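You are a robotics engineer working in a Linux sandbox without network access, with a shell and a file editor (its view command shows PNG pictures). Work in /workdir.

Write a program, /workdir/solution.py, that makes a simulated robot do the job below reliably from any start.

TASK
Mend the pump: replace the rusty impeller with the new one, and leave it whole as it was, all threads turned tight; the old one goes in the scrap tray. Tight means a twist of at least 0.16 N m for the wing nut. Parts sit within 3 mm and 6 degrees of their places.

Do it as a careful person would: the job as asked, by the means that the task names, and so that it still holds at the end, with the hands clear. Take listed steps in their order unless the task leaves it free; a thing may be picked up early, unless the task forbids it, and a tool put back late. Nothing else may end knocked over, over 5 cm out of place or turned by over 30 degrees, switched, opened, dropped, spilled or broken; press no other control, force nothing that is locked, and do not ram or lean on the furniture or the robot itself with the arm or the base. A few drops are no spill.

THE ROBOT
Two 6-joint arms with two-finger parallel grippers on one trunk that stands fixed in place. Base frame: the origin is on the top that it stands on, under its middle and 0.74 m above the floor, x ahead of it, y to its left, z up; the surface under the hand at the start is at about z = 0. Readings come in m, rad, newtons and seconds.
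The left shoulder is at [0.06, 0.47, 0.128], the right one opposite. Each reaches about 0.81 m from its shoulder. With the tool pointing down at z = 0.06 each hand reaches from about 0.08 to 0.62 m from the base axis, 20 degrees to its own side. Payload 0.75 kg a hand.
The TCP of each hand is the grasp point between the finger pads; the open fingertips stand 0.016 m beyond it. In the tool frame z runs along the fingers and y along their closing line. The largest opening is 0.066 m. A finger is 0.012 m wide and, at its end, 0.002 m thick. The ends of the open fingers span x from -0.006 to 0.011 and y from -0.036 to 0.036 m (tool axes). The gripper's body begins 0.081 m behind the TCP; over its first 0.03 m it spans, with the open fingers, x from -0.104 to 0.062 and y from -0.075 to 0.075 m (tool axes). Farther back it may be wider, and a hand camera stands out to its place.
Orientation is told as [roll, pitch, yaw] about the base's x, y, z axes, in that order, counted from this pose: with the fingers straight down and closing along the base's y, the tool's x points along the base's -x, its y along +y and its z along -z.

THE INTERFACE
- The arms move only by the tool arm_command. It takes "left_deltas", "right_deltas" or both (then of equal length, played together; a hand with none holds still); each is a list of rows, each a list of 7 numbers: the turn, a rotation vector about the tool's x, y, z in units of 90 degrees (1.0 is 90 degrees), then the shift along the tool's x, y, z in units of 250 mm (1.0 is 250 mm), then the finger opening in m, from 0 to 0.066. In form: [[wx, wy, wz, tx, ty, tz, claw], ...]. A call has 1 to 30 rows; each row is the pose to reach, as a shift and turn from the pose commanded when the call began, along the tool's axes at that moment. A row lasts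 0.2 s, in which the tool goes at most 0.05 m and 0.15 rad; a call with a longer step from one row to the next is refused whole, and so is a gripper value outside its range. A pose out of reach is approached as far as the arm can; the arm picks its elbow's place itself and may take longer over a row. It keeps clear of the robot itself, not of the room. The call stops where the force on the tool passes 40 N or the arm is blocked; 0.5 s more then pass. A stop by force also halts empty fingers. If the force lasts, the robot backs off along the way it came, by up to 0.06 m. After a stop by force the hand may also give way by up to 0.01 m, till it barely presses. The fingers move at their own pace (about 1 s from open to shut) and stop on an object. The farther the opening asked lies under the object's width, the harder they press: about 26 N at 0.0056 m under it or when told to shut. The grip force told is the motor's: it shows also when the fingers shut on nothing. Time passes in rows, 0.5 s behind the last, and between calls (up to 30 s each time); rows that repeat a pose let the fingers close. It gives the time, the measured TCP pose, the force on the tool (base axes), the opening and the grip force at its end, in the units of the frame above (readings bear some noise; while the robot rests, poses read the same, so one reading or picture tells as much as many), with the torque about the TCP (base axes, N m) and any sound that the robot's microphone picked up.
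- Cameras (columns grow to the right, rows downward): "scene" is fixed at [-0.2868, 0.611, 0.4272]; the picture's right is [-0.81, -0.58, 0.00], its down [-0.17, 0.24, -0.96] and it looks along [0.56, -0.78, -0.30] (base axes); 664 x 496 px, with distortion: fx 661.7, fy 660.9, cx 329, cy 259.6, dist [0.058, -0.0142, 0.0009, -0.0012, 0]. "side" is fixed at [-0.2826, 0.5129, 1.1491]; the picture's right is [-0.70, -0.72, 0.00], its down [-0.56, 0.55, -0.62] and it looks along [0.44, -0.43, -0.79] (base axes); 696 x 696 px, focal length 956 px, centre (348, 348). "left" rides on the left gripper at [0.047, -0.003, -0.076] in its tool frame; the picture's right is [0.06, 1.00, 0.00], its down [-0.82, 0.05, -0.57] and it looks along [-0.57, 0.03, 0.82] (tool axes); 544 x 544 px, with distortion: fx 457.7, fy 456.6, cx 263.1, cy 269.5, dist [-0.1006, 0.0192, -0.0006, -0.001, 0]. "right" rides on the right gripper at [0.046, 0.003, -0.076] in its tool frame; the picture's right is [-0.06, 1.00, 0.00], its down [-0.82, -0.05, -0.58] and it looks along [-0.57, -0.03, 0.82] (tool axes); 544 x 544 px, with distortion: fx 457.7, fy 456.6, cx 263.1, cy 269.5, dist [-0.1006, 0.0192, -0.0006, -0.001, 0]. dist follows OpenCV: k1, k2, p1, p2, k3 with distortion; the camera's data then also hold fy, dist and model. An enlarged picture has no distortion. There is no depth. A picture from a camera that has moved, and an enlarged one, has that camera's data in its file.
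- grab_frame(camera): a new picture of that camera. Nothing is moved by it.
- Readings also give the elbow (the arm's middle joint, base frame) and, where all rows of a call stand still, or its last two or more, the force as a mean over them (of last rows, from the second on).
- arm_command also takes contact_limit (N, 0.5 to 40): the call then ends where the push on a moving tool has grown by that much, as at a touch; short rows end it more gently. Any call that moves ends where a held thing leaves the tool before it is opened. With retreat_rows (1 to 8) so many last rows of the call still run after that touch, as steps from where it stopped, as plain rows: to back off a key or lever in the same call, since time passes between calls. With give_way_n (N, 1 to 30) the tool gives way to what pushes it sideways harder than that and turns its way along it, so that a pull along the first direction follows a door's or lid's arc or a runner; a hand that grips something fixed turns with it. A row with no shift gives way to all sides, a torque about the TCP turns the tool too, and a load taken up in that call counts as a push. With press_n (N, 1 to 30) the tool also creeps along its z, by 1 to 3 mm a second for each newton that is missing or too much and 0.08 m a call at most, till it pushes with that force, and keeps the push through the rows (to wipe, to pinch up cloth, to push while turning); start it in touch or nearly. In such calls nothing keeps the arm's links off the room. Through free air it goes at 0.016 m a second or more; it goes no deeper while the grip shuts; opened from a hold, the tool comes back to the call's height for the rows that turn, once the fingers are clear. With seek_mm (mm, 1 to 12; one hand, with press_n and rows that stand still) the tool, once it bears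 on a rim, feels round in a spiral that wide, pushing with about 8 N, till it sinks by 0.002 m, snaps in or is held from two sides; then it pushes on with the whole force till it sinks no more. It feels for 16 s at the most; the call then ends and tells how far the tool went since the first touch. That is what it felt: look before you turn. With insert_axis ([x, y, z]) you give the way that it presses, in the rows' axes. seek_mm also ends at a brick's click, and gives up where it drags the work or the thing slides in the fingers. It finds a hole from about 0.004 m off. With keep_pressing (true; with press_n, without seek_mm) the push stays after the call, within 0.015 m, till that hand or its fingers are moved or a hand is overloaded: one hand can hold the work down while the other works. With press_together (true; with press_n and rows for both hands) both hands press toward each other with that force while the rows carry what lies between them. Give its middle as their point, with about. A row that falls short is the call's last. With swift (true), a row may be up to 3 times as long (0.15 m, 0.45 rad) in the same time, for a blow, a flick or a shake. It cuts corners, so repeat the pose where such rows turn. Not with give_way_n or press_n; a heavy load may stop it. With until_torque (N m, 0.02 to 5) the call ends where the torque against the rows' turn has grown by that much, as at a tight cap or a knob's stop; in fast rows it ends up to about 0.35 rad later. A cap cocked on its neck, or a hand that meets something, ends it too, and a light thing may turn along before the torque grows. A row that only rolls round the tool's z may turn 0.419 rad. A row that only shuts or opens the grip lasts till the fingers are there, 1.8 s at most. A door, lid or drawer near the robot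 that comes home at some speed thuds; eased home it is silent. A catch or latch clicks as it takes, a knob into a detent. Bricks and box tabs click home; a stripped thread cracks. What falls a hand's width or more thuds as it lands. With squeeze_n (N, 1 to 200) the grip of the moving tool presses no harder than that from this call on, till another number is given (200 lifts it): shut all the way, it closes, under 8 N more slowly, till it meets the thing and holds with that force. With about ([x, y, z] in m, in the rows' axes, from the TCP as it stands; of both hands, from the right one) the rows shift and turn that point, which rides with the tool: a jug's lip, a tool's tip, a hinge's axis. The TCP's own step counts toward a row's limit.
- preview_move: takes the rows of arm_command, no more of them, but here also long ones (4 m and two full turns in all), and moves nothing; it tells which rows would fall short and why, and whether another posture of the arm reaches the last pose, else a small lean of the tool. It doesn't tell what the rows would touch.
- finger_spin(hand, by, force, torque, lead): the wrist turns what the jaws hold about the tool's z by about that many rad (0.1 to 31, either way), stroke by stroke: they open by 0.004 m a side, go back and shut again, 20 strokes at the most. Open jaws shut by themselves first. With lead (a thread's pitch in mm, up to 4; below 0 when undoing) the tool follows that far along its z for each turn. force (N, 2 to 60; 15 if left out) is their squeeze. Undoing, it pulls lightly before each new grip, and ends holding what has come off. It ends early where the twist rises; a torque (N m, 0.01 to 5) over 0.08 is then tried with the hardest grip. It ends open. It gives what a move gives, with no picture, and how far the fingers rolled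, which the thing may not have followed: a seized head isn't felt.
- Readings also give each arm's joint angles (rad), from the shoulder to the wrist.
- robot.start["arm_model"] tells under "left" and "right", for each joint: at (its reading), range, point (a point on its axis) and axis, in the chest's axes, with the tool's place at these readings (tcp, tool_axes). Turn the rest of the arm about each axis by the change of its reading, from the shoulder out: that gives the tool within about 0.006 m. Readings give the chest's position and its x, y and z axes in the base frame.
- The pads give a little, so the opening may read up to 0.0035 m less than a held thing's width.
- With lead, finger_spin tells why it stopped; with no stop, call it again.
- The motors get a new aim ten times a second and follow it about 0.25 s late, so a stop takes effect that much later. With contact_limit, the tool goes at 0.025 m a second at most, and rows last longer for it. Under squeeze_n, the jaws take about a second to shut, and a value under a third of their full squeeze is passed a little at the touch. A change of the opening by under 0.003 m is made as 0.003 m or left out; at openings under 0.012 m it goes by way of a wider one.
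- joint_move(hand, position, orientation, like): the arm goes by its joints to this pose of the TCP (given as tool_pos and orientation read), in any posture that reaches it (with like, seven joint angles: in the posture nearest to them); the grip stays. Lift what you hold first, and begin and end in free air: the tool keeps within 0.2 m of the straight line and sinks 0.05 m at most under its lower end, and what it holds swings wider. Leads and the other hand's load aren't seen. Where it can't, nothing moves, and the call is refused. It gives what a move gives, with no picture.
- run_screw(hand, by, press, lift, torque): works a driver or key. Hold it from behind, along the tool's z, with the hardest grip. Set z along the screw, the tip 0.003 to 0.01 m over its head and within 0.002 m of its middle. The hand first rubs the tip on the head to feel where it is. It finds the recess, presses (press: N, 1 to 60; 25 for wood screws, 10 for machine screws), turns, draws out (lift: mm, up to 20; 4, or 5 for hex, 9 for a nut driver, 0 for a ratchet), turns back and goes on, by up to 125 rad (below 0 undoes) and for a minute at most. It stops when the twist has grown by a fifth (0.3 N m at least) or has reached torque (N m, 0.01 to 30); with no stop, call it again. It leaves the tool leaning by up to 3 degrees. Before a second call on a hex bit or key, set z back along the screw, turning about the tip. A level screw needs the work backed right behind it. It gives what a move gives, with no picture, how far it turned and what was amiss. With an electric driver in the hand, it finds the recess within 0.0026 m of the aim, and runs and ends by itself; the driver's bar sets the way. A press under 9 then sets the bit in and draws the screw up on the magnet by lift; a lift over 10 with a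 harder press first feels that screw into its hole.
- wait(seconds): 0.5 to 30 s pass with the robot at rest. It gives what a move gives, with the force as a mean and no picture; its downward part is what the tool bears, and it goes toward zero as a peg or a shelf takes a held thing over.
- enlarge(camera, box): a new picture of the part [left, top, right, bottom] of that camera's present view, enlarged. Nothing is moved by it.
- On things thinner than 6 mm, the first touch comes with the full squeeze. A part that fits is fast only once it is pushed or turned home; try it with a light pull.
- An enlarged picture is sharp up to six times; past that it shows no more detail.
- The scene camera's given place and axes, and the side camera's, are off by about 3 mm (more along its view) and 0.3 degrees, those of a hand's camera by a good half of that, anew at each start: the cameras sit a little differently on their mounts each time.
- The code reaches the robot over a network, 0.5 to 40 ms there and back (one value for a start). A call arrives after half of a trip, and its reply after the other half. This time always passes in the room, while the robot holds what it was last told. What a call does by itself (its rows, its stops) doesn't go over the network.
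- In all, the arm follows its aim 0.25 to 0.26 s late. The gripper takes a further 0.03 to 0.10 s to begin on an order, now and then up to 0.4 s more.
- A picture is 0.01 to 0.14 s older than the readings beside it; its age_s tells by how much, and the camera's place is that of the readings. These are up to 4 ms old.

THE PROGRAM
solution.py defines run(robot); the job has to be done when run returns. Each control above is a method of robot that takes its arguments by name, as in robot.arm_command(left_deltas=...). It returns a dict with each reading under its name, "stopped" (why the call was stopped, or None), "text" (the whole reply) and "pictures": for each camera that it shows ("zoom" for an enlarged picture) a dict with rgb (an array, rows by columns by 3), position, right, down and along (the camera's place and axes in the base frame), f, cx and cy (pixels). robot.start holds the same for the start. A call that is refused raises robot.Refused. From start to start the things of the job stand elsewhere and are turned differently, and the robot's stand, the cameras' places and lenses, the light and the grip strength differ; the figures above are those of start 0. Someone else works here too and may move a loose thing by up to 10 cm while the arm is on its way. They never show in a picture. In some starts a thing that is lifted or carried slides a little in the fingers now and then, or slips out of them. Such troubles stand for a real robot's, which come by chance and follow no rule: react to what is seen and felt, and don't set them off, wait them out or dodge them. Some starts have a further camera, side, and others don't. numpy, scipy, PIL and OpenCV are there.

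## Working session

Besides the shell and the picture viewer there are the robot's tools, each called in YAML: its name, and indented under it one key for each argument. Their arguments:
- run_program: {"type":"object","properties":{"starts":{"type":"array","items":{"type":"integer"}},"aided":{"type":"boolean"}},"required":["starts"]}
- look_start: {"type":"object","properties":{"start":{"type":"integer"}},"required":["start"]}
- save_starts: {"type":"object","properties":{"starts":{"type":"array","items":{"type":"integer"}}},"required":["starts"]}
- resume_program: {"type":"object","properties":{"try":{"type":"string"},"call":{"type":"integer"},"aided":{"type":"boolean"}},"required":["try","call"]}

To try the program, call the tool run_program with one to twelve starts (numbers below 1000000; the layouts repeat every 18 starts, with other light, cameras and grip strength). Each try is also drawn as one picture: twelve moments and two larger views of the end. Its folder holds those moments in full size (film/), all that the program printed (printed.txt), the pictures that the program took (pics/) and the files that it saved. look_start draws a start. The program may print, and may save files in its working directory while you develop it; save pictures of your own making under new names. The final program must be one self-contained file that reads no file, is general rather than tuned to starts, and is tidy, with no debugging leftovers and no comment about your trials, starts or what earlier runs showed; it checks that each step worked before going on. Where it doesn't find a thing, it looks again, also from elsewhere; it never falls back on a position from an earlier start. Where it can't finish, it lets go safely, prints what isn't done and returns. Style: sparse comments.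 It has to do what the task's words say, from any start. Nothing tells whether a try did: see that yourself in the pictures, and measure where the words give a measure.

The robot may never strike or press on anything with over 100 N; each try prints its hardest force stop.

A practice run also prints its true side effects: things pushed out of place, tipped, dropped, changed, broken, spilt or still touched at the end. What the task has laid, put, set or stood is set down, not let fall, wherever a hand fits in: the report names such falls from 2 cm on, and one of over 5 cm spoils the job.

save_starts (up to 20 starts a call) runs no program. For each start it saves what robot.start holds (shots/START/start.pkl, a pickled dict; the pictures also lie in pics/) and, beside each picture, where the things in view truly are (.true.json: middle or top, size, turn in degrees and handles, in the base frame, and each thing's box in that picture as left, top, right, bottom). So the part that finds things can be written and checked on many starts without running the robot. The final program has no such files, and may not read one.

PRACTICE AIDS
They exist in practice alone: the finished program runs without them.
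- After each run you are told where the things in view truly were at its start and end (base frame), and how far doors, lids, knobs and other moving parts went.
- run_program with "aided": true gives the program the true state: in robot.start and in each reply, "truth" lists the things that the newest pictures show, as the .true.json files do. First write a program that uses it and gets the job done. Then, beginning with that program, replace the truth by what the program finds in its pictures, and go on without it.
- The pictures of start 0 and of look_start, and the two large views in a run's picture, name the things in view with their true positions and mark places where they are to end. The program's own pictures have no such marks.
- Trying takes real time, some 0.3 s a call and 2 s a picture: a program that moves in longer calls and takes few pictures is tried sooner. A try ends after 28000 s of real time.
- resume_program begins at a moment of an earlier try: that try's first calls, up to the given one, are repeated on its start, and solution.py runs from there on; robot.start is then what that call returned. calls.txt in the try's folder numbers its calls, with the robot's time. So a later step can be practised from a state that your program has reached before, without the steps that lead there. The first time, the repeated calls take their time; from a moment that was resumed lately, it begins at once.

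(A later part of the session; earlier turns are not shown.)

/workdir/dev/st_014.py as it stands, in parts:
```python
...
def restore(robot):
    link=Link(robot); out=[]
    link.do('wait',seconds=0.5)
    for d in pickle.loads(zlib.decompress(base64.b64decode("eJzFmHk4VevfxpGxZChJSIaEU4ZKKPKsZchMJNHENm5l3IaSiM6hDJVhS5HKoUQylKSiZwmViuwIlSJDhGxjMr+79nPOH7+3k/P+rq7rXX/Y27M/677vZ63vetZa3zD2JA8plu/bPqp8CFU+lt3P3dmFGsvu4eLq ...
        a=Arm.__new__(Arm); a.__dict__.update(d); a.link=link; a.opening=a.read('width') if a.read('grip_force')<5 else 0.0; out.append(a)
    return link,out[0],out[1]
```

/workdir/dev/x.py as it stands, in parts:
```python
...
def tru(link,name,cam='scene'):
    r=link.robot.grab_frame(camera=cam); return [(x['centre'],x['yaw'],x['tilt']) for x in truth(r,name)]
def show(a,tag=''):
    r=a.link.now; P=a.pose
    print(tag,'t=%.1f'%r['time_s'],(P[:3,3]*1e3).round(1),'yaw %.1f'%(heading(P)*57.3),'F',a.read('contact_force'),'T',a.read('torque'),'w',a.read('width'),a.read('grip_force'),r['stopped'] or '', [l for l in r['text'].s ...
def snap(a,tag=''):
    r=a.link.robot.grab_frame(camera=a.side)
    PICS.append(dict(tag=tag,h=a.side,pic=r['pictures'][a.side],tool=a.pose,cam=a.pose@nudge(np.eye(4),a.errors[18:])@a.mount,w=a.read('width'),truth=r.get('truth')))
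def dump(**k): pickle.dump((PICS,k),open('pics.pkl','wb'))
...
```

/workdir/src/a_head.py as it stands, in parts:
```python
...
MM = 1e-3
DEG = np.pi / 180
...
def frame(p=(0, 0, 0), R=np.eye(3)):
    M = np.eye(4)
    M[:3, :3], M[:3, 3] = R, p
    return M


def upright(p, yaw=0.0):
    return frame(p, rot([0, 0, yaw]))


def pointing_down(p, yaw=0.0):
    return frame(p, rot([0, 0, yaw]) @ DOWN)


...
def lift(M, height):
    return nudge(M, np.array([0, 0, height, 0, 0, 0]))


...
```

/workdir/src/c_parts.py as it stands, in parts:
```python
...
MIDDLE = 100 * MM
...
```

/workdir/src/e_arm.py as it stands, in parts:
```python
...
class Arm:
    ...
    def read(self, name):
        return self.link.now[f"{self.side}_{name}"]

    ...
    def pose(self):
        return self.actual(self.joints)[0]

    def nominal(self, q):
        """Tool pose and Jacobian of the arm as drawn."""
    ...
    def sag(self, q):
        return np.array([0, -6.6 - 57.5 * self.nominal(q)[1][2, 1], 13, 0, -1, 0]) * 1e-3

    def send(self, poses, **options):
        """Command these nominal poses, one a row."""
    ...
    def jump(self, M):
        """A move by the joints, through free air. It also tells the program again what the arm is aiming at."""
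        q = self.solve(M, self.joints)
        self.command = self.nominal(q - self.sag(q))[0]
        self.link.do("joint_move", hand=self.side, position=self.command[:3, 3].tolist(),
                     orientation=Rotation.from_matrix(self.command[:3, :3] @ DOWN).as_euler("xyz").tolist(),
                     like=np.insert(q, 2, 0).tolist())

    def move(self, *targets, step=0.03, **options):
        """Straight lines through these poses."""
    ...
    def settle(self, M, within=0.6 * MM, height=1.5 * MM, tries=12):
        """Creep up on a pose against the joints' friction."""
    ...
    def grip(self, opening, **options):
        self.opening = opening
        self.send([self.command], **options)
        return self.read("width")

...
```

```bash
cd /workdir && cat dev/x.py dev/p.py dev/e2.py dev/state.py dev/st_014.py dev/e3.py dev/L.py mk.sh
```

```text
import pickle,time
np.set_printoptions(linewidth=200,suppress=True,precision=2)
PICS=[]
def mm(d): return (np.array(d)*[1e3,1e3,1e3,57.3,57.3,57.3][:len(d)]).round(2)
def truth(r,name):
    t=r.get('truth'); t=t['things'] if isinstance(t,dict) else t
    return [x for x in t if x['name']==name]
def tru(link,name,cam='scene'):
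    r=link.robot.grab_frame(camera=cam); return [(x['centre'],x['yaw'],x['tilt']) for x in truth(r,name)]
def show(a,tag=''):
    r=a.link.now; P=a.pose
    print(tag,'t=%.1f'%r['time_s'],(P[:3,3]*1e3).round(1),'yaw %.1f'%(heading(P)*57.3),'F',a.read('contact_force'),'T',a.read('torque'),'w',a.read('width'),a.read('grip_force'),r['stopped'] or '', [l for l in r['text'].split('\n') if 'sound' in l] or '')
def snap(a,tag=''):
    r=a.link.robot.grab_frame(camera=a.side)
    PICS.append(dict(tag=tag,h=a.side,pic=r['pictures'][a.side],tool=a.pose,cam=a.pose@nudge(np.eye(4),a.errors[18:])@a.mount,w=a.read('width'),truth=r.get('truth')))
def dump(**k): pickle.dump((PICS,k),open('pics.pkl','wb'))
def viewpose(a,P,dist,yaw,elev,up=0.0):
    al=rot([0,0,yaw])@rot([0,np.radians(35-elev),0])@DOWN@a.mount[:3,2]
    R=rot([0,0,yaw])@rot([0,np.radians(35-elev-up),0])@DOWN
    return frame(np.array(P)-al*dist-R@a.mount[:3,3],R)
def calib(a,P,model=None):
    model=model or CLOSED_PUMP; sg=1 if a.side=='left' else -1
    for k,(dx,dy,z,yaw) in enumerate([(0.0,0.05,0.22,0),(0.0,0.06,0.2,-0.9),(0.03,0.03,0.18,0.6),(0.02,0.04,0.17,0),(-0.0,0.06,0.16,-1.4)]):
        M=pointing_down(P[:3,3]*[1,1,0]+[dx-0.03,sg*dy,z],sg*yaw)
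        while a.posture(M) is None: M[1,3]+=sg*0.01
        a.move(M); v=a.look()
        f=locate(v,model,P,(.02,.02,.012) if k<2 else (.006,.006,.004),[.02,.02,.02,.1,.1,.1],0.1 if k<2 else 0.03)
        f=Fit(v,model,f.pose,P,[.02,.02,.02,.1,.1,.1],(9,6,4,3,2,1.5))
        print('cal',k,'score %.2f share %.2f'%(f.score,f.share),mm(gap(f.pose,P)),'move err',mm(gap(a.pose,M)))
        if f.score>0.28: a.learn(v,f,P)
    print((a.errors*1e3).round(1))
def views(a,P,tag,specs):
    for d,yaw,el,up in specs:
        M=viewpose(a,P,d,yaw,el,up)
        if a.posture(M) is None: print('skip',tag,d,yaw,el); continue
        a.move(M); snap(a,tag)
def local(a,pumpmodel,P,held=None,grip=None,spread=None):
    v=a.look(); T=a.pose
    if held is not None:
        f=Fit(v,held,T@grip,T@grip,spread or [.002,.002,.002,.05,.05,.1],(8,6,4,3,2,1.5,1.5)); print('   held %.2f'%f.score,mm(gap(f.pose,T@grip))); grip=inv(T)@f.pose; v.blockers.append((held,f.pose))
    p=Fit(v,pumpmodel,P,P,[.0006]*3+[.002]*3,(5,4,3,2,1.5,1.5)); print('   pump %.2f share %.2f'%(p.score,p.share),mm(gap(p.pose,P)))
    return p.pose,grip
def pick(a,model,pose,h,opening,yaw):
    G=pointing_down(pose[:3,3]+[0,0,h],yaw); a.grip(opening); a.move(lift(G,0.12),lift(G,0.045)); v=a.look()
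    f=locate(v,model,pose,(.006,.006,.002),[.005,.005,.001,.005,.005,.3],0.3); print('   pick %.2f'%f.score,mm(gap(f.pose,pose))); pose=f.pose
    G=pointing_down(pose[:3,3]+[0,0,h],yaw+(wrap(heading(pose)-yaw,np.pi) if model is NUT else 0)); a.move(lift(G,0.02)); a.settle(lift(G,0.02),1*MM); a.move(G,step=0.01); a.settle(G,height=1*MM); w=a.grip(0); g=inv(a.pose)@pose; print('   width',w,mm(gap(a.pose,G))); a.move(lift(G,0.03),step=0.01); return g
def lower(a,T,depth,tag):
    for d in depth:
        a.move(lift(T,d),step=0.002); show(a,'%s %.1f: '%(tag,d*1e3)+str(mm(gap(a.pose,T))))
def unscrew(a,N):
    yaw=wrap(heading(N),np.pi)
    G=pointing_down(N[:3,3]+[0,0,0.018],yaw)
    a.grip(0.05); a.move(lift(G,0.045)); a.settle(lift(G,0.045),1*MM); a.move(G,step=0.01); print('settled',a.settle(G),mm(gap(a.pose,G)))
    if a.side=='left': a.roll(np.pi)
    for i in range(20):
        a.grip(0); a.roll(-np.pi)
        if i>=11:
            M=a.pose; a.move(lift(M,0.008),step=0.003); dz=a.pose[2,3]-M[2,3]; show(a,' pull %.1f'%(dz*1e3))
            if dz>0.005: break
            a.move(M)
        a.grip(0.05); a.roll(np.pi); G=lift(G,0.000625); a.settle(frame(G[:3,3],G[:3,:3]@rot([0,0,np.pi*(a.side=='left')])),1*MM,tries=3)
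    a.move(lift(a.pose,0.02)); snap(a,'nut held')
def views(a,P,tag,specs):
    for d,yaw,el,up in specs:
        M=viewpose(a,P,d,yaw,el,up)
        if a.posture(M) is None: print('skip',tag,d,yaw,el); continue
        a.move(M); snap(a,tag)
def run(robot):
    link=Link(robot); L,R=Arm(link,'left'),Arm(link,'right')
    c=truth(robot.start,'pump cover')[0]['centre']; P=upright([c[0],c[1],MIDDLE])
    N=truth(robot.start,'new impeller')[0]; T=truth(robot.start,'scrap tray')[0]
    park={L:pointing_down([0.25,0.40,0.25]),R:pointing_down([0.25,-0.40,0.25])}
    for a in (L,R):
        a.jump(park[a]); a.grip(0); a.grip(0.04); m=a.mount; f=a.find_fingers(); print('fingers',f.score,mm(gap(a.mount,m))); a.grip(0.066)
    for a,sg in ((L,1),(R,-1)):
        calib(a,P)
        unscrew(a,upright([c[0],c[1]+sg*STUD,0.102]))
        a.move(lift(a.pose,0.02))
        S=pointing_down([0.10,sg*0.26,0.018],0); a.move(lift(S,0.15),lift(S,0.02)); a.settle(lift(S,0.01),2*MM); a.move(lift(S,-0.000),step=0.004); show(a,'down'); a.grip(0.04); a.move(lift(S,0.04)); snap(a,'nut down')
        a.move(lift(S,0.2),park[a]); a.grip(0.066)
    a=R
    SP=[(0.17,0,15,10),(0.17,0,35,5),(0.17,1.2,20,10),(0.17,1.57,40,5),(0.17,-0.9,15,10),(0.19,0.6,5,10),(0.2,2.2,35,0)]
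    views(a,P[:3,3],'covered',SP)
    G=pointing_down([c[0],c[1],0.121],0); a.move(lift(G,0.06)); a.grip(0.055); a.settle(lift(G,0.03),1*MM); a.move(G,step=0.01); a.settle(G); print('cover width',a.grip(0)); show(a); snap(a,'cover gripped')
    for k in range(1,5): a.move(lift(G,0.008*k),step=0.004); show(a,'lift'); snap(a,'cover held')
    a.move(lift(G,0.08))
    for p,h in ((0.0,0.06),(0.0,0.04),(0.0,0.02)):
        pass
    S=pointing_down([0.24,-0.27,0.029],0); a.move(lift(S,0.17)); 
    robot.enlarge(camera='scene',box=[250,60,550,360])
    a.move(lift(S,0.03)); a.settle(lift(S,0.01),2*MM); a.move(S,step=0.004); show(a,'down'); a.grip(0.055); a.move(lift(S,0.05)); a.grip(0.066)
    views(a,[0.24,-0.27,0.01],'cover down',[(0.2,0,15,10),(0.19,1.2,30,5),(0.2,-0.8,45,0),(0.2,0.5,60,0)])
    a.move(lift(S,0.17))
    views(a,P[:3,3],'open',SP)
    G=pointing_down([c[0],c[1],0.114],0); a.move(lift(G,0.06)); a.grip(0.035); a.settle(lift(G,0.03),1*MM); a.move(G,step=0.01); a.settle(G); print('imp width',a.grip(0)); show(a); snap(a,'imp gripped')
    for k in range(1,6): a.move(lift(G,0.008*k),step=0.004); show(a,'lift'); snap(a,'imp held')
    S=pointing_down([0.35,-0.17,0.034],0); a.move(lift(S,0.13),lift(S,0.03)); a.settle(lift(S,0.01),2*MM); a.move(S,step=0.004); show(a,'down'); a.grip(0.04); a.move(lift(S,0.05)); a.grip(0.066)
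    views(a,[0.35,-0.17,0.015],'rusty',[(0.16,0,15,10),(0.16,1.2,20,5),(0.16,0.5,45,0)])
    a.move(lift(S,0.17))
    views(a,P[:3,3]-[0,0,0.01],'empty',SP)
    a.move(pointing_down([0.2,-0.2,0.22]))
    views(a,N['centre'],'new',[(0.15,0,10,12),(0.15,0,35,5),(0.15,1.2,15,10),(0.16,1.57,45,0),(0.15,2.2,30,0),(0.17,0.8,60,0)])
    a.move(lift(a.pose,0.1),park[a])
    L.move(pointing_down([0.2,0.25,0.22]))
    views(L,T['centre'],'tray',[(0.22,0,15,5),(0.22,-1.2,30,0),(0.22,-0.5,45,0),(0.22,0.6,20,5)])
    L.move(lift(L.pose,0.1),park[L])
    for x in (L,R): x.link=None
    dump(arms=[dict(x.__dict__) for x in (L,R)],start=robot.start)
import sys,pickle,glob,base64,zlib,numpy as np
run=sys.argv[1]
L,k=pickle.load(open(glob.glob('/workdir/runs/%s*/pics.pkl'%run)[0],'rb'))
arms=[{a:b for a,b in d.items() if a not in('link',)} for d in k['arms']]
s=base64.b64encode(zlib.compress(pickle.dumps(arms))).decode()
open('/workdir/dev/st_%s.py'%run,'w').write('''import base64,zlib
def restore(robot):
    link=Link(robot); out=[]
    link.do('wait',seconds=0.5)
    for d in pickle.loads(zlib.decompress(base64.b64decode("%s"))):
        a=Arm.__new__(Arm); a.__dict__.update(d); a.link=link; a.opening=a.read('width') if a.read('grip_force')<5 else 0.0; out.append(a)
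    return link,out[0],out[1]
'''%s)
import base64,zlib
def restore(robot):
    link=Link(robot); out=[]
    link.do('wait',seconds=0.5)
    for d in pickle.loads(zlib.decompress(base64.b64decode("eJzFmHk4VevfxpGxZChJSIaEU4ZKKPKsZchMJNHENm5l3IaSiM6hDJVhS5HKoUQylKSiZwmViuwIlSJDhGxjMr+79nPOH7+3k/P+rq7rXX/Y27M/677vZ63vetZa3zD2JA8plu/bPqp8CFU+lt3P3dmFGsvu4eLqz/g44kLxpsYKewV4+gQp2Tt5U1yUPAM8/N1JFAopiBrLa09xcfL28vOnBDj5UxOpsRzfSWosl5czE0mkmrBEUHVZHaknqFZUeRNWE84IKpk7lsPZP8jH5dsubK4a1KiTzF8XxLJqUc3NzY3nGNv3PyYs/lTHKF2V3b95G2go9oOTSte8z9dXgbiTCvF6yiOABW3+eMizC3nTgJdL52YYTz+gMnaL5aCQvNxcqGQu8sJvKci8f2cwYYukkoWidB2+63hzE+gT00lK2Vq3cAbuzb1WrhrL0LdK1bjbmg7sg12Nwt5wY//JVzjnOFhbzcBGv5dTj5JZ/9fv33Nw+ni7e/n7/TDIAmaQuBKJiD7LkjwglGfw4YjQexD8/UsR+M/x6eyhl2aOBEjMPm5plEaAoE9r1nPnNoNXPGRpj8NvAD7k9HyfSR1ot11+h8ZSC5wZ/z3hegdCwKb994wawKWanBevbCpB7o1m+0CL9+BhZNaupxsagCxneJJuTCU4Olyw/WBKE/MAspMOu/w8NssPt0EY1CdPWpfbA/T+MDB84tD593n6p/GmEzVPjo93wBiDDdo31/UA1pdAfyipGqbxLbf/xhd9iN/2jT//VnAvj7oojCoFESsaokG7e1ZFg2IcZL3Aj22bpaPYZG/PH512dhN2ZuywGvBmw445OiStcOovOuwJNkUurDynFQXj1h9SlFrVAF6ErywvazsIbnxJY6czZEMMHnxxXBMHZN5OhB4orQS3TFI7w+yiwOOuP+IXi8UBtwK+3j2zdLjuS/K7xBM08OPD8vfhQeXp6R3g5f/TnCMJxofnbPLADrL0ISu5Xrjy0d57ZrvaobNlmqlM1jWQmZ9llDJEB4vs969N4s4GM6t5/BbJpgMWvUjL3EW2sLWu9tTuEH0wxB6QaG7fDrO35GkZb+wFqmy2ee2KRfBf5eR0oVC8KT+qA5GI7zGJ4otyKa+7zKFHq9CF6M5g8LCU9bb0tCeku4uPq91Pg2/k6vlCdTKAhcpE7o4nWX/bylOgksFnXZjfWVvPyhYASNIKFrHF1jC63St9PckJDGitCV86k1Zaaj06d/rFbnDOI/S330LIsCkGe2zYogwE2ppjvkQoAN6iqw0nr64DyRN244WWlqBU8Kb/i0Q12E/rNJaIXQVuD3xW5nJrf6DqWCxcpWgMZcQURF8ss4Tmi318+TnXoGmSvJzI3pQfTHMBc5oiTRk+Wxc21YNJRg34J5Jhyvlv213m7jx+7m5kf3cvNz8qYy39wTXDFFFp/80lJyRgCKyAG7JuuL0FwuEhuWE1dJCQKvHOp8IJOOhIiQkmTAHa+j1sScFD38V/ViLBWhXr4AQdnt107YzPbAbgG1cdKKFYwjZLsiyBpUEa18ZRo8EMoFzgrFUyQAfFHJG3ZpJzwCOL35eeuZMP87KW8dhZuYPJ9DUVe07lAIG7o7P0UTr0m/Awqxso+1el/KMVgvN7Ph1JVhYWX/90+ylFB3zVzY1jy+fE8d1eS2depWG48lUxqxzZOkx2U56jd2M3Iad+XXtPWDexGnEL7EmFKa8d8AKKWn5njkr5tQrFkuBnE5jd/WXA1/sR5nl40UikPA2zQXo3EZeWRRNRE9XCyy6L3JiTLSZoVa6U0KIG4jVszkpb0E0MX2H6nkB62Ygj3E01BBrbMKLB+vl2iSDCPITInHOvJLJQPh3ku/QRU+8Z4ujtW1xk7ZqwlGeZwuw+WVi/GnMeySjfc+RrivROI05lFuoq0d5+v0mc+NEyi0rmVuLhK9cthkDm54MBCg+bAA8hYnZKdxhEbe6J5ey4CNo8QQ7ZaQIsOUJYzWrXzFsyUtxGu9MnOuC0xIX4gbkekM4m5HzhpSuUENN2n5UugJvJEmWdjPH9m8a58iY6wFCqePnTEFdwWX7SrOhrDNR0uT5kR/MGZO1SlngrbZj9gHuMzlhNTc5dXbde/96vKBnZhCgNQHPE3S1C7mz8fRVuE7bTOVlCEx9X3MhyQqEM67axLN4XzVF+JvZ01YKAKswOcd06y5srSh3wxRO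l3HUO28q1VTItzBqmsJIp6fPWRh8wBYm93E/k+rC/9PgQ5xDFZZStaoKP5R2+vof0ifj09ent8Q80TLNX0OvBnXaCT5npa4r0+hAnTbIMic7vxGgv682jxE9gJZeeBb/lLCZ4djHzxSHft0ivCHFOWleL1pX3Y6MeB2+ub6rAdqJ5rEH5tJDvPaT3FXHvn/X5sV7rmrdkBHgsdwn0DgLj1k6Pz91tYMGHE1TLiAGwULjUr/LCZZDuVmVr9XYC1AYFuLepT81bMhWBVo4NB3rhs4Hs7cv52+HtacnAEnN9ILBMc6Hw9njgH3XqriBj/HF150T5gV6QEpK62GqXL1TZedKVoygFFizWn75mtx8ExDVL62R4w1t5fBX9jJL50r0tmnfd7V9RMnzvPHIXmpDw0Kz9fQOiy8of684clbiI4Zm9w76UwNvYGVvtHOPkLuyBVduWD7xs5XGI+zMquXJoiSPeFecf3p0gj3OdudlU9scX7DPG2qU22oHJ7elsn3k+iFUjvb84J+2J2suHcfxJQLb8GKkNW1aW3VwpVkXoZoxWWhp8JlSQLzfSu4W4ft9Aks/Wd9iL9e7R1haFmHzZH0tHK8uIkyjfSeQbifQqEDftGnUz9nQd9m739SLePZexcjSPTSifzl++SK8RcXrirqfcrrXNWzL6JxufR3AMgSjR+OTSlPdA8Ih14KjGEJB449f10DcNLEqj79CCX4Gd7x7evffmvzHlp95KnWWc4oxtrmmmslaQ81Wn1dwzVYiFDh56HxUGSZzZuqKMcb/YjgIGB+ipVnJjjjJwWKM3fzmWCUNvVvM8qFUFCR3dFIVdMlAlVKR1jqFn5y6rcWvxzV9RMtSNbqa3jjvhvkOr3jToL8XlDe++8mPTwaXrW9/3C7zGOP1lLy0nF2Dq0qnZh2nDRBDiTp6SqBZd4YyzNNw220qTLFetb34SoDqMcRA5Jel9DdixMb7ZjrY+TBbpcSJOWMOesHEywh+f999NOVSHFfGxLI5K6yOCQxVmc4THCA/kux3pdSJOiXQ7a9XnVqxxQcwByckL2MGbrjqUpHtEcwAznxTyfYz0mhF3QOuI5pTcG+zZbnIt2+sCTAHNIw3lO4x83ZDeI8TVHFwrP8XSMW/JqHE9b7lpNQREulS4+S83gUn9AAm7Y6PgKW3Q893HVECq95hcs3EcZAUa7gq/SIPzlczYMjNey5AqeE085PcbMXTwPuOK5f2UgzBvVVlsjEQBHA3ennyXMT7MkrPTKKQKcF9/1BKirgN9oo6WPXdOBMddjZLFYoa1N116VaUweRBeEF5QNcIoGRWpIw4rnPN/RcmUXUrZA/KccXf26SdBNWvwh5sTY3o71XBDVrvUjy9eYHx6otSvzz8QijdGeuJDWgk3xNlb0QQSRBxx47UyHMVVRuUNYmEsrqdZ8EZbkT4Xfj3sodmijm6eUqIC6f3FpVht0zwuZI0n2SvKrDlRQfh1RN4brysjfCNCd+u7dBBSyLcU6Ykjbs01SSndoQEsKF91RdmSBGJ/2xPndLY8QhDlO23B9HVFeoGI89qRZH6HpRNr36Dr+6G7HFNG8+hB+byQLwnpdSBu6WiSm+bRj6hkXGK5nLw9PUlezj99vbkGiiMnB+lQ4ui+gRs2mdCvcTGXq2MWeP06ayJdoA4k6t8+Y+BwBQq1rPGuHaQDgcAxoYX5V2FK9qBWu89rkGAeonTR5yp8VszNt+NiFgxX37vWlU6H7aUKUXxmdf/uNYzL28fFi/HcTjUABV0OeJS6KeMF0sXDmWoeEMJ4kGeL5aB8e7Knktn/+UI49t4682FzP8iQ+JO2svIl2HtoxPrE3kHw+F7JKc7BbVC3SuPY0ugZsOyR8HFxKrM9QV7x/92YIEv+HzoS8B86EvCvjsSgsOH2aZEKYPet8fC+EW4rHplpOPwa9LKrCqpp0UD31DfwKTR3FLDdXNQCyq9lmmNLX4Hj7Y/P3T9LQB97rtoVlu/Bs3T9b3uC+NCpLT61BGS34VO8mcbsSJDl/otmBCA6vD5tEPkEZSitzgpvO/4ui38aF5skrfRV6wDhy+1s3xn2gGlO9tEFq+vAu5dHaoKXf4IJp3euFWjpAKSs2Vj9bF0oL+w1pT19Eq7sfnDauisOGiuyHNw2S2cud0o/uwD8a1dGaDIWKE0NsY/rxY7BLNvL+2qtTsB9s7qTn/sagGBnp2HOzlC4zkhTI3uWDmYLvW6c74iD3w8xWzms4ObqPJZ4AlTumulZVhMH+4cySnYznAezHpmoR/27PgR5088SJvrCrnWJeVDy/kMnGdle+FbULJ9zdzvsNzA+f7bzKtgluCPZYYgOipLajLuqrsGN52UXtvSnwzA5vdPuPi5AfaSM4s1vCsykox0qHdth/T3OfS0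qvWBvQbgKi+utf9WBIGv9c+uhnzKQ/qLTE8os9XpaH+UMRuStEm58CoZu/Fyzs/bnwIKpnJ1VK8JgxIN2yp3kwr/9zq5aXfzBxg8ejN/lor0yHNRL+ouEt4TDPY4uNifJvpCX2/D8tPPF0kJNjl2tAZZQKUo2Vfk2CWoIT16Z6TSGw/UxtrEfcPD1ILWqRFACRD+sCg/54g+9Cl88ktXVg78FZQoV31oBnp776lb/cUz7Fu3VmVqqNbRcnqIgRteFp6Te2CkKqzBrRPe/6zmQjX/aadix44WrAOO1kboyinffxTdgZOdE4QHJQbC+kc82ZSEFsDhZ9yRTpkAcbZj97Lb5H+juK3za3NBPh02RVWklcoVwYlu97o6aGCCp2Sz6risdmngfy9nBWwjPLNy/ensvHeQVxSfFdKcBTLZlOET4CviimTzye+kZ+EKsIDGz5wLYK5SzkZiiwypnTqnMQPgr7s4j/FYt4zmO+IrqgWH9ZUvK6/ZSo3bPYrj+iHaj3vPnBMu0xPrHBVzlkv0uUy7nujBVxMnqxuTf2OmESxj4NwnaSOEaGzesyo4cxPoy5mJPnKolRKYvh+QWDmI1SE8EcY120SHqr7XxmD5RfuE7r4lQ9TNLqtvasL5q2Vbe+m4sEPluQXpJiBu0W88eveUDllGaWy29MhF7scwi/EjSQ2J6iplvIpPp6430UhCXv4T7xtq+XsxLNsfT3Oc4NtPHnIc4yteCfJ8jvSuIox9e9MBEpXPeB7qgrtlAc70hMKuSlB5GawKinq5Z9S7D4E3oWdU/DiVDwQt87RIrJsFRjteq69/Xzlsy8gE292/3dUBqXOXEokWfIK7s1XPIkQRrKY49xn4F8F68wLAAY3yRAs+F7L4O8DZ6+ncLeTegMrbok+/maPBA60bx141mcOtdrxA/Dg+wOXHBx2HGelljna1Z/ODuryiZq6uVdubXOuGFgazrzhDS5Z1PnU4NiWnhJnvB0N6rkIirSrY111tYfsTr3R3+2h7sOeLG7EVJpvZOOMHP71M3pYvLk9nHhBKHsbE3gu284h+JuEm9tunWAawV6T1E3OilZyKubw3xxPZ9be8OFBDGvCOxUr0fMQm76xT17l5swoHpexzpPUFcTn/VrW7DboxLv9HSOCYZu43PGTgk3yUyUT7Ot0xfKaQ3rMfkRmwjvHeXDGK0UX515T1lBAnNYw/K12/L9C1CerWIA378wzzk7nlLJuFWDGfum0FgTa8JddL7ALbEldx2nvkM9rY1UWNVz0GLgVyO8dJJYJig4T5Gmr/TsDLCtC3Rqxdu77LeFsHTDoTOLBevVfYAcV8VDh6tTgCfjiXJxTLG3ze4p4l79QKua+9vqBX+AeqciVG32HPgCRvLykh7NxA8Uu25XSACCC3YE32SUTJD8hsDnNb/kk7DtmPRb/ruOOGu1hJs5IfNmA1tLT1bZyseAtofyQs3Y8JwLf9OtUFs30W3dc0DHLj8DiZH5xmSObrVFf/YwFppJa1SvrZ5RsEz9x4Wx5ehJtTVQmha+5ip5I5j1khvBHEhZewv3y3Vx6lBSxJ9A78SHPFur7iDm4neNw/lnba/wmSR78wbpl4W4sh9F1ftet6OmdQLaCkYJhIN59/vMdctIURQvgPIdyCOqaeDuElJvg88eCOWh0V3NlYHYw5oHvoo3zDypSE9HHGePlShJ7Se+fuZSvd8aKxDQNFdOjKn5D1QiZwYddYeAsHT2q4J1Rdg4VzdutKTE8CB9avtANfwvCVznXTUp5VxildIjG8wdvADOsp5+YmSZChZZdjolhIG81QyvpRb+gFbFp0ztDk6uHoh/OXnLX5A6c/fm72DMsEQl5IwuwUZsDwe1DNa5weIxD+fftNTWmO59SH3L+k0tHWyu553cMJ3q2WnqrGKlU9CrDqBRwcvYrWK41GrIbgrJCcG+3uxzGk7Hc37s1gg4p4KDBezCLviux10XhvAZXjhQKoq+7ZkTFhGa7lrQQMhqkCqyk+bwCaQnh/i2FwazqbPbcMt1I3lXUfoxOzQ3VkeShtBVPAlcLIMY0MsTF+vdqaeFuJ0MzXaCdYP2EaW58GKJpewcb3P7Lyl9wgc5TNEvp1ITwxxKtJ7PFb4v8JGD2DmeH8eEYPmYYPy3Ue+Y0iP/yCTiwpZkNeUM38/UzTC9BWfwRCoSvC4az/XBObYyDEGh0fBp9/q6A1VqdBPrtRg8ew4EOCD8iRK3bydhktbdPSueD+CtJTNGVLhdKhXPXtlmOcAOHw3PWhYqgCqnRruXM0Y7ym5tdXC+xEwldLPeldyALIsbT53LSkRttPaU+IfuACRTzMrai294L76ZNDLKJnhvnv7Wjh+SadB76pU1OpWZ1z07AtT1ady5U/PBRwszlbHB1mjVK6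uf0Tsu0B+8la5mzg0cmW68vevmCLi4g9pyVv2kPATMgXWh7Yb4fJmXeKCcvewns0nPBa3PCEm/cOgQ2ITUYX0IhE30RpG+W2XFU5Ly8m1O56AjdaIWvN/bsFIO3xfbheqw3awMX2VkV7GRSZ3YD9PUX5uF7ZG9aZicdspIviOr/uaomJiE8rHh3w31TL11BH3hWu1b6ZcB+bTxgd3LL9O5KF55KF8Scj3CNILRpzo5yUmO5+0/tVpIF//2XlWqf1S5DlIh/e/qMNoSj54HSgoY5rvDxwuRp9uMq4DVzz9Hoc55gMF5bHAvAE6uEJrmVwofhaqTbkMrCdeQ5t28Z4bS45APq6TT6WJJGi6TnDf9AwdPsuV+cyG/bsOA/nm350F8i3zABel/wGxsrSK"))):
        a=Arm.__new__(Arm); a.__dict__.update(d); a.link=link; a.opening=a.read('width') if a.read('grip_force')<5 else 0.0; out.append(a)
    return link,out[0],out[1]
K=np.array([43,230,200,10,37,10.4])
def run(robot):
    link,L,a=restore(robot); c=[0.31,-0.003]; P=upright([*c,MIDDLE]); S=upright([*c,0.08])
    def height(): return tru(link,'rusty impeller','right')[0][0][2]-0.094
    yaw=90*DEG
    G=pointing_down([c[0],c[1],0.1005],yaw); a.jump(lift(G,0.06)); a.grip(0.028); a.settle(lift(G,0.03),1*MM); a.move(lift(G,0.001),step=0.005); h=0; show(a); snap(a)
    for m,f,p in [(0,0,24),(.3,0,3),(.5,0,3),(.3,0,9),(.5,0,9),(.5,-5,6),(.5,5,6),(.2,0,15),(.8,0,3)]:
        a.settle(lift(G,h+0.0005),height=0.0008); a.grip(0); M=a.pose; q0=a.joints; J=a.nominal(q0)[1]; ex,ey=M[:3,0],M[:3,1]; show(a); snap(a)
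        def cmd(s,p=p): return a.nominal(q0-a.sag(q0)+J.T@np.r_[s*f*ey+[0,0,p],s*m*ex]/K+np.linalg.solve(J,np.r_[0,0,0,s*0.02*ex*np.sign(m)]))[0]
        a.send([cmd(0)]+[cmd(s) for s in (1,1,-1,-1)*3]+[cmd(1)]*2); tilt=mm(gap(a.pose,M)); w=a.read('width'); a.send([cmd(s) for s in (-1,-1)+(1,1,-1,-1)*2]+[cmd(0)]); dz=a.pose[2,3]-M[2,3]; F=a.read('contact_force')
        a.move(a.pose); h2=height(); print('m f p',m,f,p,'hand %.1f imp %.1f -> %.1f'%(dz*1e3,h*1e3,h2*1e3),tilt,w,F); h=h2
        if h>0.013: break
        if h>0.0012:
            q0=a.joints; z=a.pose[2,3]; out=[]
            for F in range(12,44,4):
                a.send([a.nominal(q0-a.sag(q0)+J.T@[0,0,-F,0,0,0]/K)[0]]*2); out.append('%.1f:%.0f'%((a.pose[2,3]-z)*1e3,a.read('contact_force')[2]))
                if a.read('contact_force')[2]>31 or link.now['stopped']: break
            a.move(a.pose); h=height(); print('    push',*out,'-> %.1f'%(h*1e3))
        a.grip(0.026)
    dump()
import pickle,glob,time,json,sys,os
for _f in sorted(glob.glob('/workdir/src/[a-e]_*.py'))+['/workdir/dev/geo.py']: exec(open(_f).read())
np.set_printoptions(linewidth=200,suppress=True,precision=3)
def mm(d): return (np.array(d)*[1e3,1e3,1e3,57.3,57.3,57.3][:len(d)]).round(2)
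def tool(r,h): return frame(r[h+'_tool_pos'],Rotation.from_euler('xyz',r[h+'_orientation']).as_matrix()@DOWN)
def overlay(view,items,s=2,box=None,gamma=1.0):
    im=cv2.resize(view.rgb[:,:,::-1],None,fx=s,fy=s,interpolation=cv2.INTER_CUBIC); im=(255*(im/255.)**gamma).astype('u1')
    for k,(m,p) in enumerate(items):
        b=view.blockers; view.blockers=[x for x in b if x[0] is not m]
        idx,w=view.outline(m,p); view.blockers=b
        for (u,v),ww in zip(view.project(carry(p,m.points[idx])),w):
            cv2.circle(im,(int(((u+.5)*s-.5)*16),int(((v+.5)*s-.5)*16)),14,[(0,0,255),(255,0,255),(0,255,0),(255,255,0)][k%4] if ww==1 else (255,80,0),-1,cv2.LINE_AA,4)
    return im if box is None else im[box[1]*s:box[3]*s,box[0]*s:box[2]*s]
def around(view,P,half):
    u,v=view.project(np.array(P)); h=half*view.scale(np.array(P)); return [int(max(u-h,0)),int(max(v-h,0)),int(max(u+h,2*h)),int(max(v+h,2*h))]
def sheet(ims,cols,f='v/a.png',size=None):
    if size: ims=[cv2.resize(i,(size,int(size*i.shape[0]/i.shape[1])),interpolation=cv2.INTER_AREA) for i in ims]
    H=max(i.shape[0] for i in ims); W=max(i.shape[1] for i in ims)
    ims=[cv2.copyMakeBorder(i,0,H-i.shape[0],0,W-i.shape[1],0) for i in ims]
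    while len(ims)%cols: ims.append(ims[0]*0)
    cv2.imwrite('/workdir/'+f,np.vstack([np.hstack(ims[i:i+cols]) for i in range(0,len(ims),cols)]))
def things(t): return t['things'] if isinstance(t,dict) else t
def load(run): return pickle.load(open(glob.glob('/workdir/runs/%s*/pics.pkl'%run)[0],'rb'))
def viewof(l):
    v=View(l['pic'],l['cam']); v.blockers=[(finger_model(l['w']),l['tool'])]; return v
def rectify(v,M,half,res=0.0001,grid=0.005,gamma=0.7):
    us=np.arange(-half,half,res); uu,vv=np.meshgrid(us,-us); uv=v.project(carry(M,np.stack([uu,vv,0*uu],-1))).astype('f4')
    im=cv2.remap(v.rgb[:,:,::-1].copy(),uv[...,0],uv[...,1],cv2.INTER_CUBIC); im=(255*(im/255.)**gamma).astype('u1')
    n=int(half/grid)
    for a in range(-n,n+1):
        for b in range(-n,n+1): cv2.drawMarker(im,(int(round((a*grid+half)/res)),int(round((half-b*grid)/res))),(0,0,255) if a and b else (255,0,0),cv2.MARKER_CROSS,5)
    return im
#!/bin/bash
cd /workdir; cat src/[a-e]_*.py "$@" > solution.py
```

View /workdir/start0/pics/000_side.png

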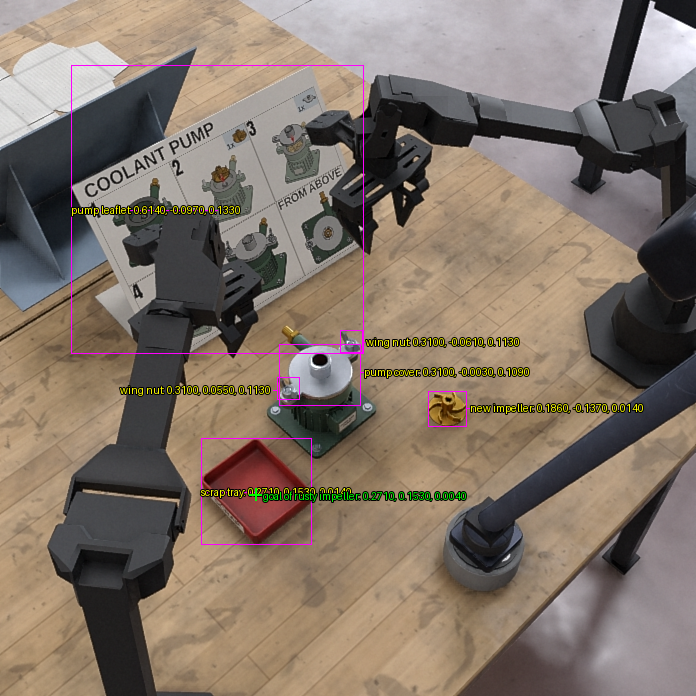

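```bash
cd /workdir && ls runs/021_start0 runs/021_start0/film shots/0 shots/0/pics; cat runs/021_start0/printed.txt | cut -c1-260; cat shots/0/pics/000_side.true.json | head -c 3500
```

```text
runs/021_start0:
calls.txt
film
film.png
pics
pics.pkl
printed.txt
solution.py

runs/021_start0/film:
00_370s.png
01_392s.png
02_392s.png
03_413s.png
04_437s.png
05_460s.png
06_460s.png
07_490s.png
08_517s.png
09_544s.png
10_544s.png
11_554s.png

shots/0:
pics
start.pkl

shots/0/pics:
000_left.json
000_left.png
000_left.true.json
000_right.json
000_right.png
000_right.true.json
000_scene.json
000_scene.png
000_scene.true.json
000_side.json
000_side.png
000_side.true.json
 t=378.1 [310.5  -2.3 106.6] yaw 89.9 F [1.2, 3.1, 8.8] T [-0.1, 0.13, 0.02] w 0.0282 1.0  
 t=387.9 [310.1  -2.5 106.9] yaw 90.0 F [1.2, 1.7, 13.1] T [-0.02, 0.1, 0.0] w 0.0174 25.7  
m f p 0 0 24 hand 3.0 imp 0.0 -> 3.0 [-0.02  0.09  2.38 -0.08 -0.28  0.07] 0.0174 [-0.8, 0.5, -19.7]
    push 0.0:12 0.0:14 -2.0:16 -3.3:19 -3.4:24 -3.4:32 -> 0.0
 t=412.8 [310.   -1.6 106.6] yaw 89.9 F [-0.5, -0.7, 12.6] T [-0.07, 0.2, 0.07] w 0.0174 25.6  
m f p 0.3 0 3 hand 3.1 imp 0.0 -> 0.0 [-0.47  0.77  1.78 -0.46 -1.74  0.58] 0.0174 [-1.7, -2.7, -4.9]
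 t=430.7 [310.2  -2.2 106.7] yaw 90.0 F [-0.8, 0.0, 16.7] T [-0.19, 0.25, 0.01] w 0.0174 26.8  
m f p 0.5 0 3 hand 3.7 imp 0.0 -> 0.0 [-0.79  0.76  2.24 -0.6  -2.31  0.93] 0.0174 [-1.6, -1.6, -3.1]
 t=448.4 [310.4  -2.3 106.7] yaw 90.2 F [-4.8, -8.0, 8.3] T [0.05, 0.03, 0.0] w 0.0174 26.3  
m f p 0.3 0 9 hand 4.3 imp 0.0 -> 0.0 [-0.48  0.76  2.45 -0.84 -1.55  0.72] 0.0174 [0.2, 3.0, -6.4]
 t=466.1 [310.1  -1.6 106.9] yaw 89.9 F [-0.2, -2.7, 12.5] T [-0.09, 0.09, -0.06] w 0.0174 26.0  
m f p 0.5 0 9 hand 6.6 imp 0.0 -> 0.0 [-0.71  1.33  4.09 -1.16 -2.1   0.97] 0.0174 [2.1, 4.6, -0.7]
 t=484.0 [309.9  -2.3 106.9] yaw 90.3 F [1.9, 6.8, 11.8] T [0.02, 0.15, 0.06] w 0.0174 25.9  
m f p 0.5 -5 6 hand 11.3 imp 0.0 -> 0.0 [-1.2   2.69  6.94 -1.54 -4.67  1.87] 0.0177 [0.0, 2.7, 2.5]
 t=506.5 [309.8  -1.7 106.6] yaw 90.1 F [1.0, 1.6, 12.7] T [-0.06, 0.09, 0.0] w 0.0174 26.5  
m f p 0.5 5 6 hand 0.7 imp 0.0 -> 0.0 [-0.   -0.39  0.4   0.15 -0.29 -0.12] 0.0174 [-1.1, -3.1, -11.6]
 t=526.3 [310.2  -1.7 106.7] yaw 90.1 F [1.2, 1.4, 15.2] T [-0.2, 0.24, 0.02] w 0.0174 25.6  
m f p 0.2 0 15 hand 11.5 imp 0.0 -> 1.0 [-0.78  1.16  9.32 -0.   -1.94  0.64] 0.0174 [-3.6, -4.3, -11.3]
 t=544.3 [310.1  -2.4 107.9] yaw 90.0 F [0.6, 2.3, 13.2] T [0.01, 0.08, -0.02] w 0.0174 26.5  
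m f p 0.8 0 3 hand 5.1 imp 1.0 -> 1.0 [-0.85  0.93  3.14 -1.06 -3.55  1.35] 0.0177 [3.8, 6.5, 3.5]
{"time_s": 0.0, "things": [{"name": "new impeller", "centre": [0.186, -0.137, 0.014], "size": [0.056, 0.056, 0.028], "yaw": 3.0, "tilt": 0, "foot_top_z": [0.0, 0.028], "box": [428, 391, 466, 426]}, {"name": "pump cover", "centre": [0.31, -0.003, 0.109], "size": [0.138, 0.088, 0.034], "yaw": -90.0, "tilt": 0, "foot_top_z": [0.092, 0.126], "box": [279, 344, 360, 405]}, {"name": "wing nut", "centre": [0.31, 0.055, 0.113], "size": [0.017, 0.039, 0.022], "yaw": -90.0, "tilt": 0, "foot_top_z": [0.102, 0.124], "box": [277, 377, 299, 399]}, {"name": "wing nut", "centre": [0.31, -0.061, 0.113], "size": [0.017, 0.039, 0.022], "yaw": -90.0, "tilt": 0, "foot_top_z": [0.102, 0.124], "box": [340, 330, 362, 352]}, {"name": "rusty impeller", "centre": [0.31, -0.003, 0.094], "size": [0.056, 0.056, 0.028], "yaw": -90.0, "tilt": 0, "foot_top_z": [0.08, 0.108]}, {"name": "scrap", "top": [0.271, 0.153, 0.004], "size": [0.108, 0.088], "yaw": 179.0}, {"name": "scrap tray", "centre": [0.271, 0.153, 0.014], "size": [0.12, 0.1, 0.028], "yaw": 179.0, "tilt": 0, "foot_top_z": [0.0, 0.028], "box": [201, 438, 311, 544]}, {"name": "pump leaflet", "centre": [0.614, -0.097, 0.133], "size": [0.42, 0.193, 0.265], "yaw": -93.0, "tilt": 0, "foot_top_z": [0.0, 0.265], "box": [71, 65, 363, 353]}]}
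```

```bash
cd /workdir && python3 -c "
import cv2,numpy as np
a=cv2.imread('shots/0/pics/000_scene.png'); b=cv2.imread('shots/0/pics/000_right.png'); c=cv2.imread('shots/0/pics/000_left.png')
a=cv2.copyMakeBorder(a,0,48,0,0,0)
cv2.imwrite('v/a.png',np.hstack([a,c,b]))
"; ls v pics | head -50
```

```text
pics:

v:
a.png
b.png
scene0.png
scene1.png
side0.png
side1.png
```

View /workdir/v/a.png

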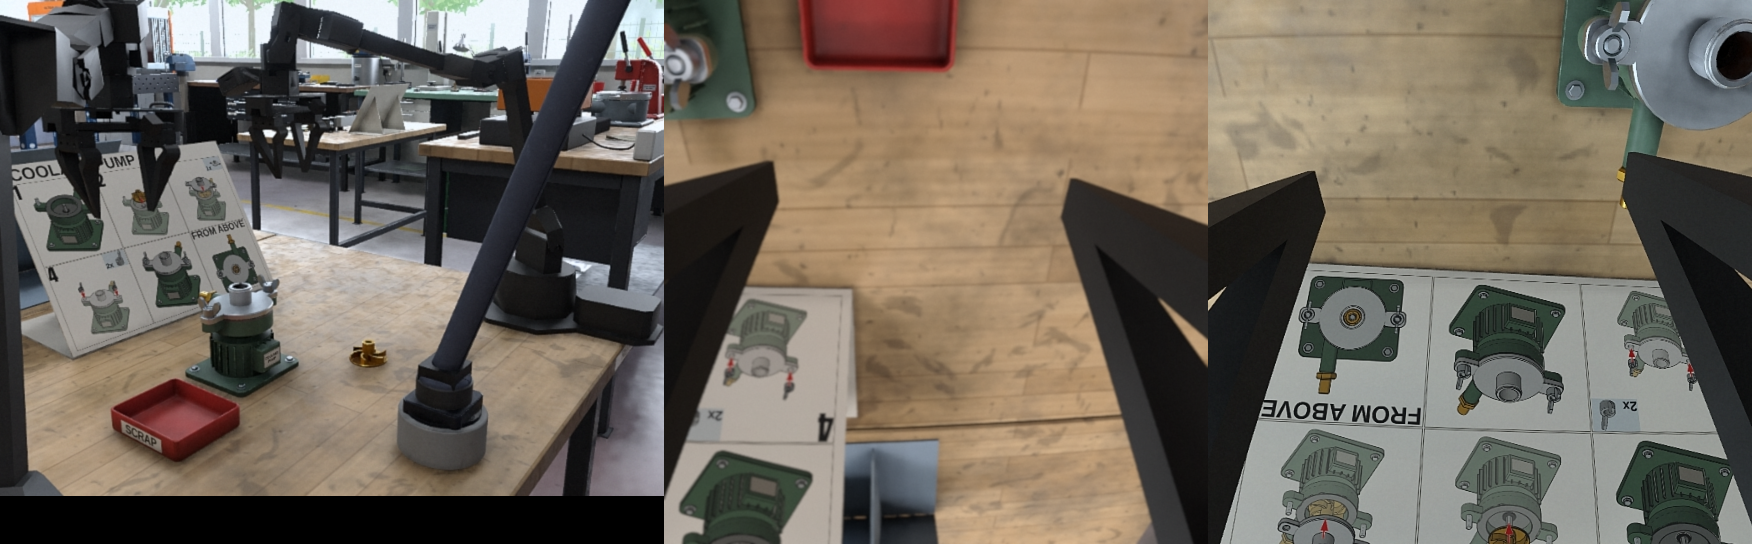

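```bash
cd /workdir && cat > dev/e4.py <<'EOF'
K=np.array([43,230,200,10,37,10.4])
def run(robot):
    link,L,a=restore(robot); c=[0.31,-0.003]; P=upright([*c,MIDDLE]); S=upright([*c,0.08])
    def height(): return tru(link,'rusty impeller','right')[0][0][2]-0.094
    def wrench(F,n=2):
        q=a.joints; J=a.nominal(q)[1]
        a.send([a.nominal(q-a.sag(q)+J.T@[0,0,F,0,0,0]/K)[0]]*n)
    a.jump(pointing_down([c[0],c[1],0.17],0)); h=0
    # slip force of several grips under a weak squeeze
    for yaw,z,op,dx in [(0,0.114,0.028,0),(0,0.1085,0.028,0),(90,0.1085,0.028,0),(90,0.1085,0.028,0.003),(60,0.101,0.036,0),(75,0.101,0.036,0),(90,0.101,0.036,0),(105,0.101,0.036,0)]:
        G=pointing_down([c[0],c[1],z],yaw*DEG)@frame([-dx,0,0]); a.grip(op); a.move(lift(G,0.03)); a.settle(lift(G,0.02),0.7*MM); a.move(G,step=0.005); a.settle(G,height=0.0007,tries=4)
        a.grip(0,squeeze_n=12); a.send([a.command]*4); show(a,'grip %d %.1f %.0f'%(yaw,z*1e3,dx*1e3)); snap(a,'grip'); z0=a.pose[2,3]; out=[]; q=a.joints; J=a.nominal(q)[1]
        for F in range(8,27,2):
            a.send([a.nominal(q-a.sag(q)+J.T@[0,0,F,0,0,0]/K)[0]]*3); out.append('%d:%.1f:%.0f'%(F,(a.pose[2,3]-z0)*1e3,-a.read('contact_force')[2]))
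            if a.pose[2,3]-z0>0.003 or link.now['stopped']: break
        a.move(a.pose); h=height(); print('    ',*out,'-> %.1f'%(h*1e3))
        a.grip(op,squeeze_n=200); a.move(lift(a.pose,0.02))
        if h>0.0015: break
    G=pointing_down([c[0],c[1],0.1075+h],90*DEG); a.grip(0.028); a.move(lift(G,0.03)); a.settle(lift(G,0.02),0.7*MM); a.move(G,step=0.005); a.settle(G,height=0.0007,tries=4); a.grip(0); show(a,'final')
    z0=a.pose[2,3]; F=16
    for k in range(24):
        z=a.pose[2,3]; wrench(F,3); dz=a.pose[2,3]-z; h=height(); show(a,'F %d hand %.1f imp %.1f'%(F,(a.pose[2,3]-z0)*1e3,h*1e3)); snap(a,'pull')
        if dz<0.0007: F+=2
        if a.pose[2,3]-z0>0.02 or link.now['stopped']: break
    a.move(lift(G,0.045)); show(a,'up'); snap(a,'held')
    for x in (L,a): x.link=None
    dump(arms=[dict(x.__dict__) for x in (L,a)])
EOF
./mk.sh dev/x.py dev/p.py dev/st_014.py dev/e4.py
```

```text
(no output)
```

resume_program:
  try: "014_start0"
  call: 279
  aided: true

```text
start 0: the program ran to its end; ended at 549 s after 212 calls; force stops 0; side effects: none; picture: runs/022_start0/film.png
truly, at the start (base frame, m): new impeller middle [0.186, -0.137, 0.014], turned 3.0 degrees; pump cover middle [0.31, -0.003, 0.109], turned -90.0 degrees; wing nut middle [0.31, 0.055, 0.113], turned -90.0 degrees; wing nut middle [0.31, -0.061, 0.113], turned -90.0 degrees; rusty impeller middle [0.31, -0.003, 0.094], turned -90.0 degrees; scrap top [0.271, 0.153, 0.004], turned 179.0 degrees; scrap tray middle [0.271, 0.153, 0.014], turned 179.0 degrees; pump leaflet middle [0.614, -0.097, 0.133], turned -93.0 degrees
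truly, at the end (base frame, m): new impeller middle [0.186, -0.137, 0.014], turned 3.0 degrees; pump cover middle [0.24, -0.269, 0.017], turned -90.0 degrees; wing nut middle [0.103, 0.261, 0.011], turned 78.0 degrees; wing nut middle [0.101, -0.26, 0.011], turned 94.0 degrees; rusty impeller middle [0.31, -0.003, 0.094], turned -83.0 degrees; scrap top [0.271, 0.153, 0.004], turned 179.0 degrees; scrap tray middle [0.271, 0.153, 0.014], turned 179.0 degrees; pump leaflet middle [0.614, -0.097, 0.133], turned -93.0 degrees
grip 0 114.0 0 t=383.9 [310.2  -2.9 113.9] yaw -0.0 F [0.5, 0.4, 0.0] T [0.02, -0.08, -0.1] w 0.0174 10.1  
     8:0.1:6 10:0.3:5 12:2.3:10 14:2.7:8 16:5.5:9 -> 0.0
grip 0 108.5 0 t=402.2 [311.2  -2.8 112.4] yaw -0.1 F [-2.7, -3.8, 0.6] T [0.04, 0.0, 0.02] w 0.0174 12.2  
     8:0.7:10 10:1.9:10 12:5.2:10 -> 0.0
grip 90 108.5 0 t=419.0 [310.1  -3.4 108.8] yaw 90.0 F [5.3, 7.8, -0.8] T [-0.05, 0.0, 0.01] w 0.0177 10.5  
     8:0.1:7 10:1.7:6 12:4.1:10 -> 0.0
grip 90 108.5 3 t=434.9 [310.1   1.5 108.8] yaw 90.1 F [0.3, 1.6, 0.6] T [0.0, 0.1, 0.03] w 0.0177 10.0  
     8:1.0:10 10:2.7:9 12:5.1:10 -> 0.0
grip 60 101.0 0 t=451.0 [310.8  -1.  102.9] yaw 59.7 F [-1.4, -2.0, 7.7] T [0.06, -0.11, 0.0] w 0.0298 10.7  
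     8:0.7:9 10:10.9:-3 -> 0.0
grip 75 101.0 0 t=475.1 [310.2  -2.3 106.9] yaw 74.8 F [0.7, 2.5, 4.7] T [-0.02, 0.13, 0.0] w 0.0174 10.0  
     8:1.1:12 10:3.1:10 -> 0.0
grip 90 101.0 0 t=498.4 [310.   -1.7 106.6] yaw 90.0 F [-3.2, -4.2, 1.3] T [0.06, -0.08, -0.02] w 0.0177 10.5  
     8:0.3:12 10:5.6:12 -> 0.0
grip 105 101.0 0 t=522.0 [309.9  -2.6 106.9] yaw 104.9 F [-1.2, -0.3, 3.1] T [0.03, -0.09, -0.05] w 0.0177 10.4  
     8:2.5:12 10:6.2:10 -> 0.0
final t=543.3 [310.2  -2.7 112.6] yaw 90.1 F [1.1, 0.8, 4.0] T [0.01, -0.03, -0.04] w 0.0174 26.4  
F 16 hand -0.1 imp 0.0 t=544.6 [310.2  -2.6 112.5] yaw 90.1 F [2.8, 7.6, -17.4] T [-0.08, 0.11, -0.06] w 0.0174 25.6  
F 18 hand 3.6 imp 0.0 t=545.8 [309.8  -2.4 116.2] yaw 90.1 F [-1.0, -0.6, -20.6] T [0.0, -0.02, -0.03] w 0.0174 26.3  
F 18 hand 6.1 imp 0.0 t=547.0 [309.9  -2.3 118.7] yaw 90.1 F [-0.9, 0.3, -20.6] T [0.04, 0.03, -0.05] w 0.0174 26.1  
F 18 hand 42.8 imp 0.0 t=547.9 [312.6   2.6 155.4] yaw 90.1 F [0.0, 0.4, -1.8] T [0.05, 0.03, -0.03] w 0.0 19.8 stopped in row 3 (right hand): the held thing left the tool; the commanded pose is now the measured one 
up t=548.7 [310.   -2.6 168.1] yaw 90.1 F [-3.9, -8.4, -2.2] T [-0.01, -0.06, 0.04] w 0.0 20.6
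```

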